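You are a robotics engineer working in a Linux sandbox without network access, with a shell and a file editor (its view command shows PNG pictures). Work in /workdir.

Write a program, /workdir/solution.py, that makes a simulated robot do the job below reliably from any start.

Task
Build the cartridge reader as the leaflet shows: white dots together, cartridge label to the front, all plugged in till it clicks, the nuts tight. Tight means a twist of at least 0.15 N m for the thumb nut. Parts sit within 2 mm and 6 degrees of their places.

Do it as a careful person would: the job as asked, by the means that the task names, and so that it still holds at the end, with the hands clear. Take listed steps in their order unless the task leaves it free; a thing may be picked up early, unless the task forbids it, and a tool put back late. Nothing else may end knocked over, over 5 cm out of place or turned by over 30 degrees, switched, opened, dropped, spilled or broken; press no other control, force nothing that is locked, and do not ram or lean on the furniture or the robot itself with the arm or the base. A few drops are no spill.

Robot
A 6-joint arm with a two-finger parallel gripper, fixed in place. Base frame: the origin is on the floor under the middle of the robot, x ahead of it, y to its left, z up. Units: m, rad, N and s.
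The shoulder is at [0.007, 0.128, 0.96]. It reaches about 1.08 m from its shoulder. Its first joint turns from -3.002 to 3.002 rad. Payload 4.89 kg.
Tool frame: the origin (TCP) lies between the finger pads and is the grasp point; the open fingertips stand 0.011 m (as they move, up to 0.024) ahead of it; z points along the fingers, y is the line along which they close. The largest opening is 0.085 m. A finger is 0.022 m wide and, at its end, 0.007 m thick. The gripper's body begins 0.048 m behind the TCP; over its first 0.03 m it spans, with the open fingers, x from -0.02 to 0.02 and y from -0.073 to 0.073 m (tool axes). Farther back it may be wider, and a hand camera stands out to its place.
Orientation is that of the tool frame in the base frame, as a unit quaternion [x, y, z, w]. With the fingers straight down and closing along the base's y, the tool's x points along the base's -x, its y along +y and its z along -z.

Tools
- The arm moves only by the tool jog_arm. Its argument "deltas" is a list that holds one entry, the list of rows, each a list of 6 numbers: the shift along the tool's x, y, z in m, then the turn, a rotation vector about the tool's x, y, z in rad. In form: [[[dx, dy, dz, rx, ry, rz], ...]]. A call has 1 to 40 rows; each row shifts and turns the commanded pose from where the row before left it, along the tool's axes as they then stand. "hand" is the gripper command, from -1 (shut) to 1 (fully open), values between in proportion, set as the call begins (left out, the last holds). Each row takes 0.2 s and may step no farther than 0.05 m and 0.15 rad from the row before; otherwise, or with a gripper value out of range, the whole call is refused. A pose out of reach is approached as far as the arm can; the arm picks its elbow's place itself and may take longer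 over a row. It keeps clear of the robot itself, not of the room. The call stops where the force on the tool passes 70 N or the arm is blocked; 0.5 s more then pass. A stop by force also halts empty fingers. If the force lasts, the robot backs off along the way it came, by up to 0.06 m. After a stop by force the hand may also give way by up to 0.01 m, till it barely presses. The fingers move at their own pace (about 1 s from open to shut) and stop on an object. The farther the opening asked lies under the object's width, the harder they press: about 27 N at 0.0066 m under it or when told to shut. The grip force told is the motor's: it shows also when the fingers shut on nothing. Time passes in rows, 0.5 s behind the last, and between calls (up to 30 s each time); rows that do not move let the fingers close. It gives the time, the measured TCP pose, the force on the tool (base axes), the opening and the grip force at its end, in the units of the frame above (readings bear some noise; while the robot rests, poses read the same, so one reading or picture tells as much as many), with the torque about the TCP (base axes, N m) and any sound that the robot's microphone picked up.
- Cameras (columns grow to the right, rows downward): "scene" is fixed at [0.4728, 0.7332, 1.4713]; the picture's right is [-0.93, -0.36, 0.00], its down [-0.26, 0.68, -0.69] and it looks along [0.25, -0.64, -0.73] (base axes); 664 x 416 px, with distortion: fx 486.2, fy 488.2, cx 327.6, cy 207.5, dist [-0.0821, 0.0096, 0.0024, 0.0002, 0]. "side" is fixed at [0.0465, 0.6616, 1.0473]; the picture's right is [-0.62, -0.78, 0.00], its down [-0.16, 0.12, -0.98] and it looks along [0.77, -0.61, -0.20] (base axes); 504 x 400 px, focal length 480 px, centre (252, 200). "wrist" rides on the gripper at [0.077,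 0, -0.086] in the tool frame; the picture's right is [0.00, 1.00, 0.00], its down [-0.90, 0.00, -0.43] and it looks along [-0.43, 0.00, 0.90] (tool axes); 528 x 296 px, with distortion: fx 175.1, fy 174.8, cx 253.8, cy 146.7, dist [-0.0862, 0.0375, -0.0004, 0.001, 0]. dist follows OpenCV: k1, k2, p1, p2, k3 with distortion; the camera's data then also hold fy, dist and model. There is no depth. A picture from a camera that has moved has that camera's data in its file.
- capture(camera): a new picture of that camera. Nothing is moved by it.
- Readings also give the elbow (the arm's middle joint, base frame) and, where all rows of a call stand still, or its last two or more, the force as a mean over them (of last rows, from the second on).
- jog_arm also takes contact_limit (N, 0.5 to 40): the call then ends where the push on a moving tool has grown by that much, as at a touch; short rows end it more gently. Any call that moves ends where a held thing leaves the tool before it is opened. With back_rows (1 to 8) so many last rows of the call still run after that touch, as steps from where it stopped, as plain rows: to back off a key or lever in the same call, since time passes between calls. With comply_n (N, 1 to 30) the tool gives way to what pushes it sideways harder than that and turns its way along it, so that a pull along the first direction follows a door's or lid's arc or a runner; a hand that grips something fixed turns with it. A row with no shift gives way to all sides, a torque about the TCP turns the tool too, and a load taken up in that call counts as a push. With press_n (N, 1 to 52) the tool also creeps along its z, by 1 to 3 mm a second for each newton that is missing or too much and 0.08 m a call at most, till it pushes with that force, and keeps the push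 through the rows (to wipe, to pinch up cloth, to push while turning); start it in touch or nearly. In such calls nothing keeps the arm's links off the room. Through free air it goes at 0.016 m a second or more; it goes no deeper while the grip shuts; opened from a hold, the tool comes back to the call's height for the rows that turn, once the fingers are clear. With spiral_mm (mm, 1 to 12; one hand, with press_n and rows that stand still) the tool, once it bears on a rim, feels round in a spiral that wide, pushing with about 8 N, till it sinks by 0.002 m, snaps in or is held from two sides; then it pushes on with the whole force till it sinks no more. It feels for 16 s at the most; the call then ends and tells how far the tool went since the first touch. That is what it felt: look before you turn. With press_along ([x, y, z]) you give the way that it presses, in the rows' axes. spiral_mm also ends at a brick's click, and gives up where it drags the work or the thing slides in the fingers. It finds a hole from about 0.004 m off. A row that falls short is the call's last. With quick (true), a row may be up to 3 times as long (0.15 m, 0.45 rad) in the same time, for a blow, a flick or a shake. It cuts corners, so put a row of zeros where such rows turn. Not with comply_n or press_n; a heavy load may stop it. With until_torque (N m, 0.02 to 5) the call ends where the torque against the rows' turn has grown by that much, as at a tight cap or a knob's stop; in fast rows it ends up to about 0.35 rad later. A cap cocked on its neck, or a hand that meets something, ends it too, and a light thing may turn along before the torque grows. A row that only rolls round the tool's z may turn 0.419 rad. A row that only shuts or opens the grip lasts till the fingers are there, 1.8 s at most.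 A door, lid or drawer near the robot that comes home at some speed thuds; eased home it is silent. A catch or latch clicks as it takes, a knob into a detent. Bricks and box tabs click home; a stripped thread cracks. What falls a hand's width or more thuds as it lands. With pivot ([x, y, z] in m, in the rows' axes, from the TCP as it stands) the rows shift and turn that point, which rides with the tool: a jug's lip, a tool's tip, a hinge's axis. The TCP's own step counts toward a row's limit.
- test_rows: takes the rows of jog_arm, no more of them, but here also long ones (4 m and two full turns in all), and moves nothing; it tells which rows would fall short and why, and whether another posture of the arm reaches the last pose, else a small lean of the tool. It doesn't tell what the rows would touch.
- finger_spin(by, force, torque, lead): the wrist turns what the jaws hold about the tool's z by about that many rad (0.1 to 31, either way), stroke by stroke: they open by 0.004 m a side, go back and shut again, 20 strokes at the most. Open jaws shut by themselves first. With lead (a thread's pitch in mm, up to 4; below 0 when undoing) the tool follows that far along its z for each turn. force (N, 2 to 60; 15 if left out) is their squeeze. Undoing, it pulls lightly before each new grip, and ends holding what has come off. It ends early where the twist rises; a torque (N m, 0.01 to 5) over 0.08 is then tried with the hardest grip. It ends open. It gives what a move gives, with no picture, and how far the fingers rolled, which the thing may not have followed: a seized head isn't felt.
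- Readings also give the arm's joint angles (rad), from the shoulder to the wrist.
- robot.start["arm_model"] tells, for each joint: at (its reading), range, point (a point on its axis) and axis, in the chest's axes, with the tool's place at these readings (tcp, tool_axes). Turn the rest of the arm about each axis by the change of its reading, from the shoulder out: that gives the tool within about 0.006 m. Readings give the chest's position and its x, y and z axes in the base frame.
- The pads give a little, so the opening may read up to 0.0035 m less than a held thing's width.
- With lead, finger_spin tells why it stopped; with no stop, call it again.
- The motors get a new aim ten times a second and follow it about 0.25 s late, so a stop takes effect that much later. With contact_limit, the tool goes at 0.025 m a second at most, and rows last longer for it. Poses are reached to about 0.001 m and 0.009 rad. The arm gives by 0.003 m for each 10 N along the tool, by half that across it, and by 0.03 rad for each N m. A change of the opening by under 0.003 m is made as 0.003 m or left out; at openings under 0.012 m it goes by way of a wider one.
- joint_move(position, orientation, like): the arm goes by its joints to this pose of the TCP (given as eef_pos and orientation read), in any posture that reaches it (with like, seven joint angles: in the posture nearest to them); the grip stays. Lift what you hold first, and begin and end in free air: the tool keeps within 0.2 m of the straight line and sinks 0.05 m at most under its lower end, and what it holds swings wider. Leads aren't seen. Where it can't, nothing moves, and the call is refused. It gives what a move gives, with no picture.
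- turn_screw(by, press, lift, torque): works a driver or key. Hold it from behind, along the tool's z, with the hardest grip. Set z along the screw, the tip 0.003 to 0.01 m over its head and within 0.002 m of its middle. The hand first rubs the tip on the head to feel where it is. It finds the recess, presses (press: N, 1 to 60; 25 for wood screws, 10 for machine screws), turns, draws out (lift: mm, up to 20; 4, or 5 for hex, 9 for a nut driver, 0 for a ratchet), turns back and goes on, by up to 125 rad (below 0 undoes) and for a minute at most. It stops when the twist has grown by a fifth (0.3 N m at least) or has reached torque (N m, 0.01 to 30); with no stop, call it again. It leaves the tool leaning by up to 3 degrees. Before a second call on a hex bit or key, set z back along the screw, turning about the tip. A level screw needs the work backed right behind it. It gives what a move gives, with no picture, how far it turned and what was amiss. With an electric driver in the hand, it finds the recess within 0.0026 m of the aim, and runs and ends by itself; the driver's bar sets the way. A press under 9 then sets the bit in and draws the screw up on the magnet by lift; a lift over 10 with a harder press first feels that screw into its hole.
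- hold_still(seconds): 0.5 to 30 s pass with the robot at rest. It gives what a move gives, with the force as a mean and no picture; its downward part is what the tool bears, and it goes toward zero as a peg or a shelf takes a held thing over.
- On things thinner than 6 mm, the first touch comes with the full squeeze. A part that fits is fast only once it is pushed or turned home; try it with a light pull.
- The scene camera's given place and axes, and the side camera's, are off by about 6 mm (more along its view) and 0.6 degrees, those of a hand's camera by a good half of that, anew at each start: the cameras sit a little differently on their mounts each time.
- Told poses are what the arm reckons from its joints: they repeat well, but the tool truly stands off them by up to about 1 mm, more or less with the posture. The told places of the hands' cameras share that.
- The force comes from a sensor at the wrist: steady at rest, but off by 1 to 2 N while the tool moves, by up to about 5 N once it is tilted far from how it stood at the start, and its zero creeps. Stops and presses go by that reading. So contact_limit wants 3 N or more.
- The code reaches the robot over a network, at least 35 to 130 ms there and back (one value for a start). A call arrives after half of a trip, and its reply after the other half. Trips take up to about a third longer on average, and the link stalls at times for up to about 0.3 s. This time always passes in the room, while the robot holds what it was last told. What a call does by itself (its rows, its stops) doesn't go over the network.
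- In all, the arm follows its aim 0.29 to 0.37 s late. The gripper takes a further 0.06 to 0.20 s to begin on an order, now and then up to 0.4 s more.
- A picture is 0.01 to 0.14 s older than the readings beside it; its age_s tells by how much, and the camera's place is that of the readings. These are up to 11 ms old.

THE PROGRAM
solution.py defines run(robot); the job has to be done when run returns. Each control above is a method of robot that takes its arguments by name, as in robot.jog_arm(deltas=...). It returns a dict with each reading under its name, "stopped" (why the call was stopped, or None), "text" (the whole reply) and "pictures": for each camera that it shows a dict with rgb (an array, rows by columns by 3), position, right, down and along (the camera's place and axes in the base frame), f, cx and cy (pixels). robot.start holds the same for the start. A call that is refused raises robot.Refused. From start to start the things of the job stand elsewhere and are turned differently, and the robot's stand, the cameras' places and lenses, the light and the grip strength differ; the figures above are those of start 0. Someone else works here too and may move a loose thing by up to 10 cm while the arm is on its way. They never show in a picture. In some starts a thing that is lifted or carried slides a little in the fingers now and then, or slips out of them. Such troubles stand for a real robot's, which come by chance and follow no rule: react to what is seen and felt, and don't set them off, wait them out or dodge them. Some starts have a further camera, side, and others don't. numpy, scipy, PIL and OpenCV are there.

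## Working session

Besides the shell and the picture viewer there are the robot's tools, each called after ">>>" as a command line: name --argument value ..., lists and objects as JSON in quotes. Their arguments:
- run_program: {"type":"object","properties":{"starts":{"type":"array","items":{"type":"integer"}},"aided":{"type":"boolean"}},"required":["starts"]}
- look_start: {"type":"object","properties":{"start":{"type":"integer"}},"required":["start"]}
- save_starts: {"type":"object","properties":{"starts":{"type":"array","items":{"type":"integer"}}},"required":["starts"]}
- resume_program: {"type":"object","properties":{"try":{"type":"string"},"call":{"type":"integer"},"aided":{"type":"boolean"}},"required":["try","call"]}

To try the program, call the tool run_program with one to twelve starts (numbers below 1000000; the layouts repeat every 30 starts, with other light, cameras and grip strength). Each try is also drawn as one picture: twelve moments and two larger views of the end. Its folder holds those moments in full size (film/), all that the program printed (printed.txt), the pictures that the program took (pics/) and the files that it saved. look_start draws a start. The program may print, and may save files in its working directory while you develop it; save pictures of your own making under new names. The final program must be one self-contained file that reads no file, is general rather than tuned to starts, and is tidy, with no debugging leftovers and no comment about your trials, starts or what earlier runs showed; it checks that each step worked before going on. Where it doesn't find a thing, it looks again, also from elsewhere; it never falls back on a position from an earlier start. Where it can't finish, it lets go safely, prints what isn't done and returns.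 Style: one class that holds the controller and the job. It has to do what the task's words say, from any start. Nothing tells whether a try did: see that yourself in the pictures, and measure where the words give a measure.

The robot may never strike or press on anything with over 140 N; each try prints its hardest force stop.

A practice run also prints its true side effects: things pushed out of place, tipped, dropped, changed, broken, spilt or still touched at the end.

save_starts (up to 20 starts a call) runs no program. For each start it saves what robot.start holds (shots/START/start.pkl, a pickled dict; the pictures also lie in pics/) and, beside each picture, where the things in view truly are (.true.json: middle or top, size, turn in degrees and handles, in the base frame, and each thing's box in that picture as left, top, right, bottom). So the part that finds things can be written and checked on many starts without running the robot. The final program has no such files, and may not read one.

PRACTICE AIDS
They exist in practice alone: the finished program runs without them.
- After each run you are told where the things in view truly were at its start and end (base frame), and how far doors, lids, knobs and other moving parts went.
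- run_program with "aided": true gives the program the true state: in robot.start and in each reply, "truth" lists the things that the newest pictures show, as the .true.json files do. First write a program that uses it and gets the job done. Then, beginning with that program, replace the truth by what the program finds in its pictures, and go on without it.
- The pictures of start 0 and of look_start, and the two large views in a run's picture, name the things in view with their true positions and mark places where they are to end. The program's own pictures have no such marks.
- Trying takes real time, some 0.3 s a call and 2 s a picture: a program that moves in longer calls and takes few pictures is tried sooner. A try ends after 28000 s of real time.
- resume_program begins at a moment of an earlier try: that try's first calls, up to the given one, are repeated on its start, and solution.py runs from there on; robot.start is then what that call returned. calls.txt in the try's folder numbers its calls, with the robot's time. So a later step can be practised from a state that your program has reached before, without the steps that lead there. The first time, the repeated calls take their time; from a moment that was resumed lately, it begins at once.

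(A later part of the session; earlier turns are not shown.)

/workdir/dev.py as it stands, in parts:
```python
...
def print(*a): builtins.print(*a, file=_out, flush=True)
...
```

View /workdir/v/end041.png

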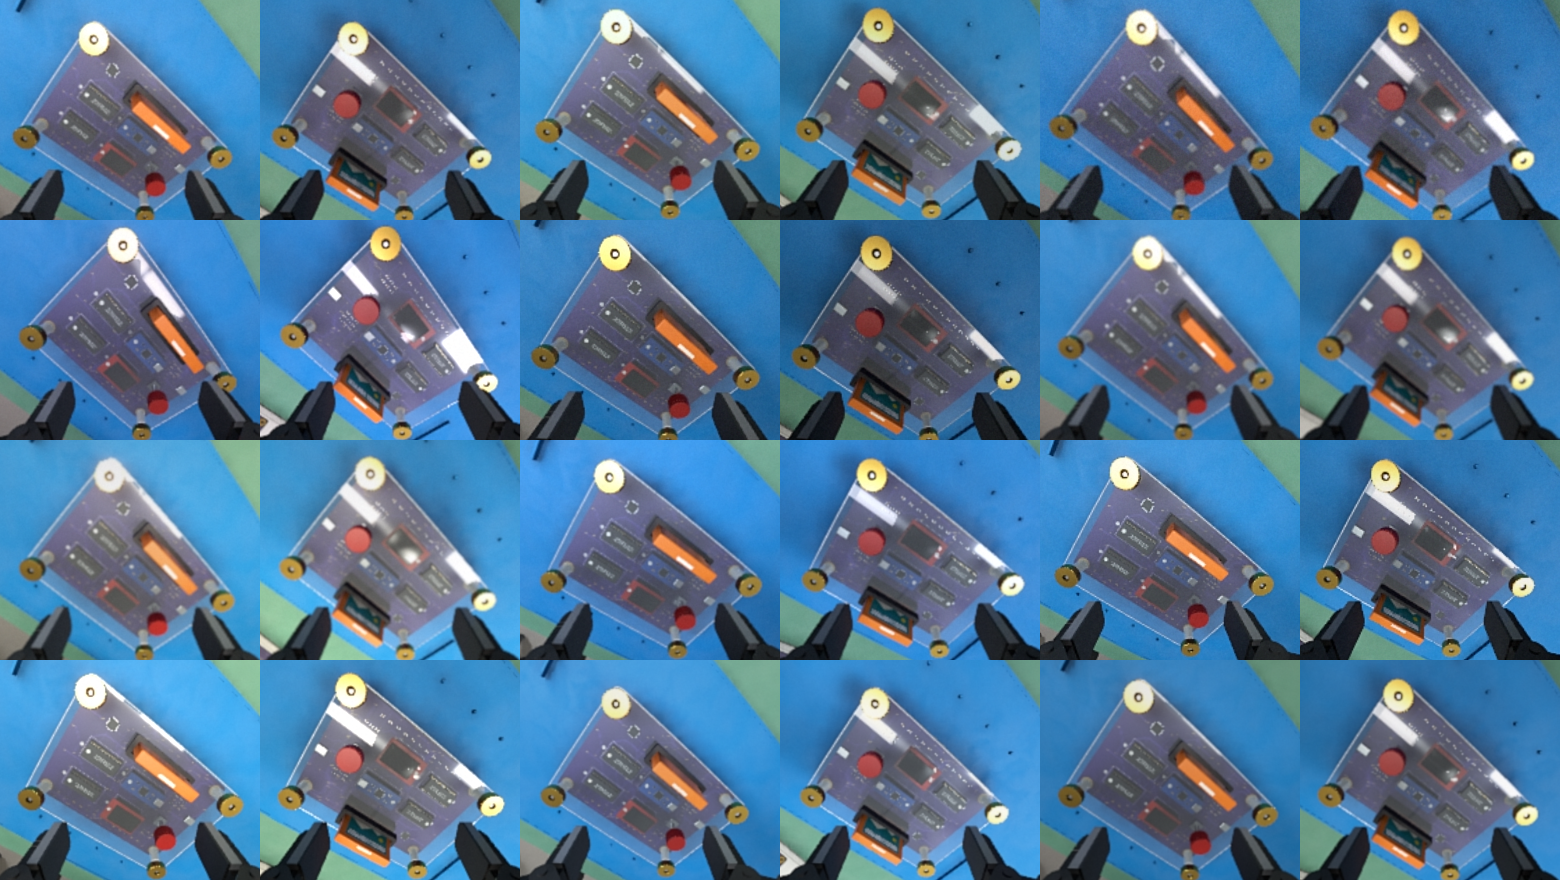

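```bash
cd /workdir && ls v | head -80; ls runs | head -30; cat dev.py
```

```text
a.png
a83.png
a93.png
a94.png
b.png
b1.png
c.png
end041.png
sheet0.png
sheet1.png
sheet2.png
sheet3.png
sheet4.png
003_start7
004_start0
005_start0
006_start0
007_start0
008_start0
009_start0
010_start0
011_start0
012_start0
013_start0
014_start0
015_start0
016_start0
017_start1
017_start17
017_start7
017_start9
018_start14
018_start16
018_start18
018_start2
018_start20
018_start23
018_start26
018_start27
018_start3
018_start5
018_start6
018_start8


import builtins, pickle, time as _time, traceback
_out = open('out.txt', 'w')
def print(*a): builtins.print(*a, file=_out, flush=True)
NAMES = dict(spacer='spacer', board='board', chip='chip', display='display', controller='controller', cover='cover', nut='nut', knob='knob', cartridge='cartridge')
HALF = dict(spacer=5, board=26.6, chip=4, display=6, controller=6.3, cover=17, nut=6, knob=7.5, cartridge=29)
PLAIN = ('mean force', 'time', 'eef_pos', 'orientation', 'ft_force', 'wrist_torque', 'width', 'grip_force', 'joint angles', 'elbow', 'chest position', 'chest axes', "joints allow a turn about the tool's z of")
class Dev(Builder):
    truth = None; calls = 0; shots = 0
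    def call(self, control, **a):
        self.calls += 1
        try: return super().call(control, **a)
        finally:
            r = self.reply
            x = [t[:70] for t in r['text'].split('\n') if t.split(':')[0] not in PLAIN]
            if x or 'press_n' in a: print('    %.0f #%d' % (r['time'], self.calls), control[:6], {k: v for k, v in a.items() if k not in ('deltas', 'press_along', 'like', 'position', 'orientation')}, self.tool[:3, 3].round(1), r['ft_force'], r['wrist_torque'], 'w%.1f' % self.opening, x)
    def look(self):
        self.calls += 1
        o = self.robot.capture(camera='wrist'); p = o['pictures']['wrist']; self.truth = o.get('truth')
        self.gaps.append(np.array(p['position']) * 1000 - (self.tool @ MOUNT)[:3, 3]); gap = np.mean(self.gaps, 0)
        with open('log.pkl', 'ab') as f:
            pickle.dump(dict(p, gap=gap, mat=self.mat, rgb=cv2.imencode('.png', p['rgb'])[1], tool=self.tool, opening=self.opening, eye=self.eye.copy(), gains=self.gains, truth=self.truth, call=self.calls, time=self.reply['time'], held=self.held and (self.held.kind, self.held.pose), base=self.base, done=list(self.done)), f)
        self.shots += 1
        return make_view(p, gap, self.opening, self.eye, self.gains)
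    def note(self, tag, kind, *what):
        text = []
        for w in what:
            if isinstance(w, np.ndarray) and w.shape == (4, 4):
                m = carry(w, [-40 * (kind == 'cover'), 0, HALF[kind] * (tag != 'lump')])
                text.append('%s yaw %.1f tilt %.1f' % (m.round(1), yaw_of(w), tilt_of(w)))
                T = [t for t in self.truth or [] if NAMES[kind] in t['name']]
                if T:
                    t = min(T, key=lambda t: np.linalg.norm(np.array(t['centre']) * 1000 - m))
                    text.append('| err %s yaw %.0f true tilt %s' % ((m - np.array(t['centre']) * 1000).round(1), 0 if kind in ROUND else wrap(yaw_of(w) - t['yaw'] - 90), t['tilt']))
            else: text.append(np.round(w, 1) if isinstance(w, float) else w)
        print('%.0f p%d' % (self.reply['time'], self.shots - 1), tag, kind, *text)
    def survey(self):
        print('%.0f p%d survey' % (self.reply['time'], self.shots)); super().survey()
    def accept(self, kind, height):
        ok = super().accept(kind, height) or SKIP_SPIN and kind == 'nut' and height < 7
        T = [t for t in self.truth or [] if NAMES[kind] in t['name']]
        if not ok:
            print('   NOT ACCEPTED', round(height, 1), [(carry(np.linalg.inv(self.base), np.array(t['centre']) * 1000).round(0), t['yaw'], t['tilt']) for t in T])
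        return ok
    def bring(self, seat):
        kind = self.held.kind
        if not hasattr(self, 'faults'):
            self.rng = np.random.default_rng(int(self.mat[0, 3] * 1000)); self.faults = FAULTS(self.rng) if FAULTS else []
        if kind in self.faults:
            self.faults.remove(kind); share = self.rng.uniform(.05, .9)
            goal = self.seated(seat); mid = shifted(self.aim, (goal - self.aim)[:3, 3] * share * [1, 1, 0])
            mid[2, 3] = self.base[2, 3] + 70 + max(24, self.held.pose[2, 3])
            self.travel(mid)
            if kind in PINS and self.rng.random() < .4:
                mid = mid @ frame(UP * 24, 0, 0, self.rng.uniform(20, 40) * self.rng.choice([-1, 1])) @ frame(UP * -24); mid[2, 3] += 10; self.move(mid)
            held, self.held = self.held, None
            self.move(shifted(mid, (goal - mid)[:3, 3] * [.5, .5, 0]), opening=self.opening + 6)
            self.held = held; self.headroom = HEADROOM.get(kind, 0); self.adrift = True; self.lost = (self.tool @ held.pose)[:3, 3]
            print('%.0f p%d INJECTED' % (self.reply['time'], self.shots), kind, round(share, 2))
            raise Setback('injected drop')
        return super().bring(seat)
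    def install(self, kind, place):
        for k in range(10, 14) if kind == 'knob' and RECHECK else ():
            seat = self.base @ frame(STEPS[k][1])
            try:
                self.bumps = []; part = frame(seat[:3, 3], swing(seat[:3, 3]) - 90)
                if k == 10: self.look_at_work(); print('NUTS', [(t['centre'], t['yaw']) for t in self.truth if 'nut' in t['name']])
                self.close_on('nut', part, part @ hand_pose(KINDS['nut'].tips + UP * tip_ahead(20), 90)); self.held = None
                self.call('hold_still', seconds=1); zero = self.reply['wrist_torque'][2]; series = []
                yaw = lambda: (self.look(), min(self.truth, key=lambda t: np.linalg.norm(np.array(t['centre']) * 1000 - seat[:3, 3] - UP * 6))['yaw'])[1]
                series.append((0, yaw()))
                for n in range(16):
                    self.call('jog_arm', deltas=[[[0, 0, 0, 0, 0, .025], [0.] * 6]]); t = round(self.reply['wrist_torque'][2] - zero, 2)
                    series.append((t, yaw()))
                    if t > .29: break
                print('RECHECK', k, zero, series)
                self.aim = self.tool; self.set_opening(28); self.adrift = True
            except Setback as s: print('RECHECK failed', s); self.let_go()
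            self.move(shifted(self.aim, UP * 35), 12)
            if k == 13: self.look_at_work(); print('NUTS', [(t['centre'], t['yaw']) for t in self.truth if 'nut' in t['name']])
        try: super().install(kind, place)
        except Unfinished as t:
            if not FAULTS or kind not in ('nut', 'knob', 'chip', 'display'): raise
            print('Not finished (going on):', t); self.done.append((kind, place))
    def tighten(self):
        if not SKIP_SPIN: return super().tighten()
    def build(self):
        np.set_printoptions(suppress=True, linewidth=200)
        first = 0
        if RESUME:
            import glob
            states = [pickle.load(open(f, 'rb')) for f in glob.glob('/workdir/runs/%s*/state%d.pkl' % RESUME)]
            state = min(states, key=lambda s: apart(s['aim'], self.tool)); first = RESUME[1]; del states
            self.__dict__.update(state); self.headroom = 0; self.calls = state['calls']; self.overview = [make_view(*a[:3], self.eye, self.gains) for a in self.overview]
            self.record = self.look_around(self.base[:3, 3], 112) if first else []
        try:
            for k, step in enumerate([self.prepare] + [lambda a=a: self.install(*a) for a in STEPS]):
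                if k < first: continue
                if k > LAST:
                    if EXTRA: globals()[EXTRA](self)
                    break
                state = {a: b for a, b in self.__dict__.items() if a not in ('robot', 'views', 'reply', 'overview', 'record')}
                state['overview'] = [(dict(rgb=np.uint8(np.round(v.rgb / self.gains)), right=v.told[:3, 0], down=v.told[:3, 1], along=v.told[:3, 2], position=v.told[:3, 3] / 1000, f=v.focal[0], fy=v.focal[1], cx=v.centre[0], cy=v.centre[1], dist=v.dist), 0, 85) for v in self.overview]
                pickle.dump(state, open('state%d.pkl' % k, 'wb'))
                print('== step', k, 'after call', self.calls, 'time %.0f cpu %.0f' % (self.reply['time'], _time.process_time()))
                step()
                if k == 0: print('eye', self.eye.round(2), 'base', self.base[:3, 3].round(1), 'yaw %.2f' % yaw_of(self.base), list(self.standing))
            print('FINISHED')
        except Unfinished as trouble: print(f'Not finished: {trouble}.')
        except Exception: print(traceback.format_exc())
        self.held = None
        self.move(shifted(self.aim, UP * 80))
def run(robot): Dev(robot).build()


def tumble(b, kind, quarters, looks=True):
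    """Fault injection: lays an upright part over by quarter turns in the workshop, and photographs each state."""
    b.lost, b.bumps = None, []
    b.fetch(kind)
    near = carry(b.mat, [-125, 200, 0])
    b.travel(hand_pose(near + [70, 0, 140], swing(near))); b.views = [b.look()]
    spot = b.free_spot(near, True); heading = swing(spot) + (150 if swing(spot) > 0 else -150)
    print('spot', carry(np.linalg.inv(b.mat), spot).round(), heading)
    b.put_at(spot, tipped(kind, spot, heading, 0) @ np.linalg.inv(b.held.pose) if kind not in ROUND else hand_pose(spot, heading))
    for q in range(quarters):
        part = tipped(kind, spot, heading, -90 * q)
        part = shifted(part, UP * (spot[2] - body(kind, part)[:, 2].min()))
        if kind == 'cartridge':
            b.move(shifted(b.aim, UP * 30)); b.travel(hand_pose(spot + UP * 110, heading), 0)
            b.move(hand_pose(spot + UP * 75 + frame(yaw=heading)[:3, 0] * -25, heading))
            b.move(hand_pose(spot + UP * 75 + frame(yaw=heading)[:3, 0] * 5, heading), 5)
        else:
            width = KINDS[kind].width
            goal = hand_pose(carry(part, waist(kind)), heading, -25) @ frame((0, 0, 3 - tip_ahead(width)))
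            b.close_on(kind, part, shifted(goal, UP * max(spot[2] + 1 - finger_sweep(goal, width, width)[:, 2].min(), 0)))
            b.lift(30); b.put_at(spot, hand_pose(spot, heading, 62))
        b.look_around(spot)
        print('STATE p%d' % (b.shots - 1), kind, [(t['centre'], t['yaw'], t['tilt']) for t in b.truth or [] if kind in t['name'] and np.hypot(*(np.array(t['centre'][:2]) * 1000 - spot[:2])) < 70])
    part = tipped(kind, spot, heading, -90 * quarters)
    if kind == 'cartridge':
        t = [t for t in b.truth if t['name'] == 'game cartridge'][0]
        part = tipped(kind, np.array(t['centre']) * 1000 + frame(yaw=heading)[:3, 0] * 2.7, heading, -90)
    return shifted(part, UP * (spot[2] - body(kind, part)[:, 2].min()))


def mechanics(b):
    for kind, quarters in (('nut', 2), ('knob', 2), ('cartridge', 1)):
        try:
            part = tumble(b, kind, quarters)
            b.grasp(kind, part); b.lift(15); b.stand_up()
            spot = b.lost
            b.look_around(spot)
            print('AFTER p%d' % (b.shots - 1), kind, [(t['centre'], t['yaw'], t['tilt']) for t in b.truth or [] if kind in t['name'] and np.hypot(*(np.array(t['centre'][:2]) * 1000 - spot[:2])) < 70])
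        except Setback as s:
            print('SETBACK', s); b.let_go()


def drops(b):
    """Fault injection: lets a plate go somewhere over the base, and photographs it."""
    rng = np.random.default_rng(int(b.base[0, 3] * 1000))
    kind = 'cover' if rng.random() < .5 else 'board'
    if kind == 'cover':
        b.install(*STEPS[4])
    b.lost, b.bumps = None, []
    b.fetch(kind)
    side = np.sign(b.aim[1, 3] - b.base[1, 3])
    b.travel(frame(b.base[:3, 3] + UP * (75 + b.held.pose[2, 3]) + [rng.uniform(-20, 20), side * rng.uniform(0, 110), 0]) @ shifted(b.aim, -b.aim[:3, 3]))
    if rng.random() < .4:
        b.move(b.aim @ frame(yaw=rng.uniform(-50, 50)))
    b.lost = (b.tool @ b.held.pose)[:3, 3]
    b.held = None; b.headroom = 80
    b.set_opening(30)
    b.call('hold_still', seconds=1)
    b.move(shifted(b.aim, UP * 40))
    b.look_around(b.base[:3, 3], 112)
    b.look_around(b.lost)
    print('STATE p%d' % (b.shots - 1), kind, b.lost.round(), [(t['centre'], t['yaw'], t['tilt']) for t in b.truth or [] if kind in t['name']])
    t = [t for t in b.truth or [] if kind in t['name']][0]
    b.look_around(np.array(t['centre']) * 1000)
```

```bash
cd /workdir && python - <<'P'
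import glob, json, cv2, numpy as np
# pick the wrist picture with the most leaflet (cream) pixels over the last batch, and the side picture of start 0
best=[]
for s in (128,133,125,129):
    for f in sorted(glob.glob(f'runs/041_start{s}/pics/*wrist*.png'))[:14]:
        im=cv2.imread(f); h=cv2.cvtColor(im,cv2.COLOR_BGR2HSV)
        best.append((((h[...,1]<50)&(h[...,2]>170)).mean(),f))
best.sort(reverse=True); print(best[:4])
a=cv2.imread('start0/pics/000_side.png'); print(a.shape)
for s in range(30):
    print(s,[x.split('/')[-1] for x in glob.glob(f'shots/{s}/pics/*.png')],end='; ')
cv2.imwrite('v/a.png',cv2.resize(a,None,fx=2.6,fy=2.6,interpolation=cv2.INTER_CUBIC))
P
ls runs/004_start0/pics runs/005_start0/pics | head -60
```

```text
[(np.float64(0.14316518222768224), 'runs/041_start128/pics/004_wrist.png'), (np.float64(0.1422566031941032), 'runs/041_start133/pics/032_wrist.png'), (np.float64(0.14154637592137592), 'runs/041_start128/pics/032_wrist.png'), (np.float64(0.13503276003276005), 'runs/041_start128/pics/003_wrist.png')]
(400, 504, 3)
0 ['000_scene.png', '000_wrist.png', '000_side.png']; 1 ['000_scene.png', '000_wrist.png', '000_side.png']; 2 ['000_scene.png', '000_wrist.png', '000_side.png']; 3 ['000_scene.png', '000_wrist.png', '000_side.png']; 4 ['000_scene.png', '000_wrist.png', '000_side.png']; 5 ['000_scene.png', '000_wrist.png', '000_side.png']; 6 ['000_scene.png', '000_wrist.png', '000_side.png']; 7 ['000_scene.png', '000_wrist.png', '000_side.png']; 8 ['000_scene.png', '000_wrist.png', '000_side.png']; 9 ['000_scene.png', '000_wrist.png', '000_side.png']; 10 ['000_scene.png', '000_wrist.png', '000_side.png']; 11 ['000_scene.png', '000_wrist.png', '000_side.png']; 12 ['000_scene.png', '000_wrist.png', '000_side.png']; 13 ['000_scene.png', '000_wrist.png',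 '000_side.png']; 14 ['000_scene.png', '000_wrist.png', '000_side.png']; 15 ['000_scene.png', '000_wrist.png', '000_side.png']; 16 ['000_scene.png', '000_wrist.png', '000_side.png']; 17 ['000_scene.png', '000_wrist.png', '000_side.png']; 18 ['000_scene.png', '000_wrist.png', '000_side.png']; 19 ['000_scene.png', '000_wrist.png', '000_side.png']; 20 ['000_scene.png', '000_wrist.png', '000_side.png']; 21 ['000_scene.png', '000_wrist.png', '000_side.png']; 22 ['000_scene.png', '000_wrist.png', '000_side.png']; 23 ['000_scene.png', '000_wrist.png', '000_side.png']; 24 ['000_scene.png', '000_wrist.png', '000_side.png']; 25 ['000_scene.png', '000_wrist.png', '000_side.png']; 26 ['000_scene.png', '000_wrist.png', '000_side.png']; 27 ['000_scene.png', '000_wrist.png', '000_side.png']; 28 ['000_scene.png', '000_wrist.png', '000_side.png']; 29 ['000_scene.png', '000_wrist.png', '000_side.png']; runs/004_start0/pics:
000_scene.json
000_scene.png
000_side.json
000_side.png
000_wrist.json
000_wrist.png
002_wrist.json
002_wrist.png
004_wrist.json
004_wrist.png
007_wrist.json
007_wrist.png
009_wrist.json
009_wrist.png
011_wrist.json
011_wrist.png
014_wrist.json
014_wrist.png
016_wrist.json
016_wrist.png
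018_wrist.json
018_wrist.png
020_wrist.json
020_wrist.png
023_wrist.json
023_wrist.png
025_wrist.json
025_wrist.png
027_wrist.json
027_wrist.png
029_wrist.json
029_wrist.png
030_scene.json
030_scene.png
031_side.json
031_side.png

runs/005_start0/pics:
000_scene.json
000_scene.png
000_side.json
000_side.png
000_wrist.json
000_wrist.png
004_wrist.json
004_wrist.png
006_wrist.json
006_wrist.png
008_wrist.json
008_wrist.png
010_wrist.json
010_wrist.png
013_wrist.json
013_wrist.png
015_wrist.json
015_wrist.png
017_wrist.json
017_wrist.png
019_wrist.json
```

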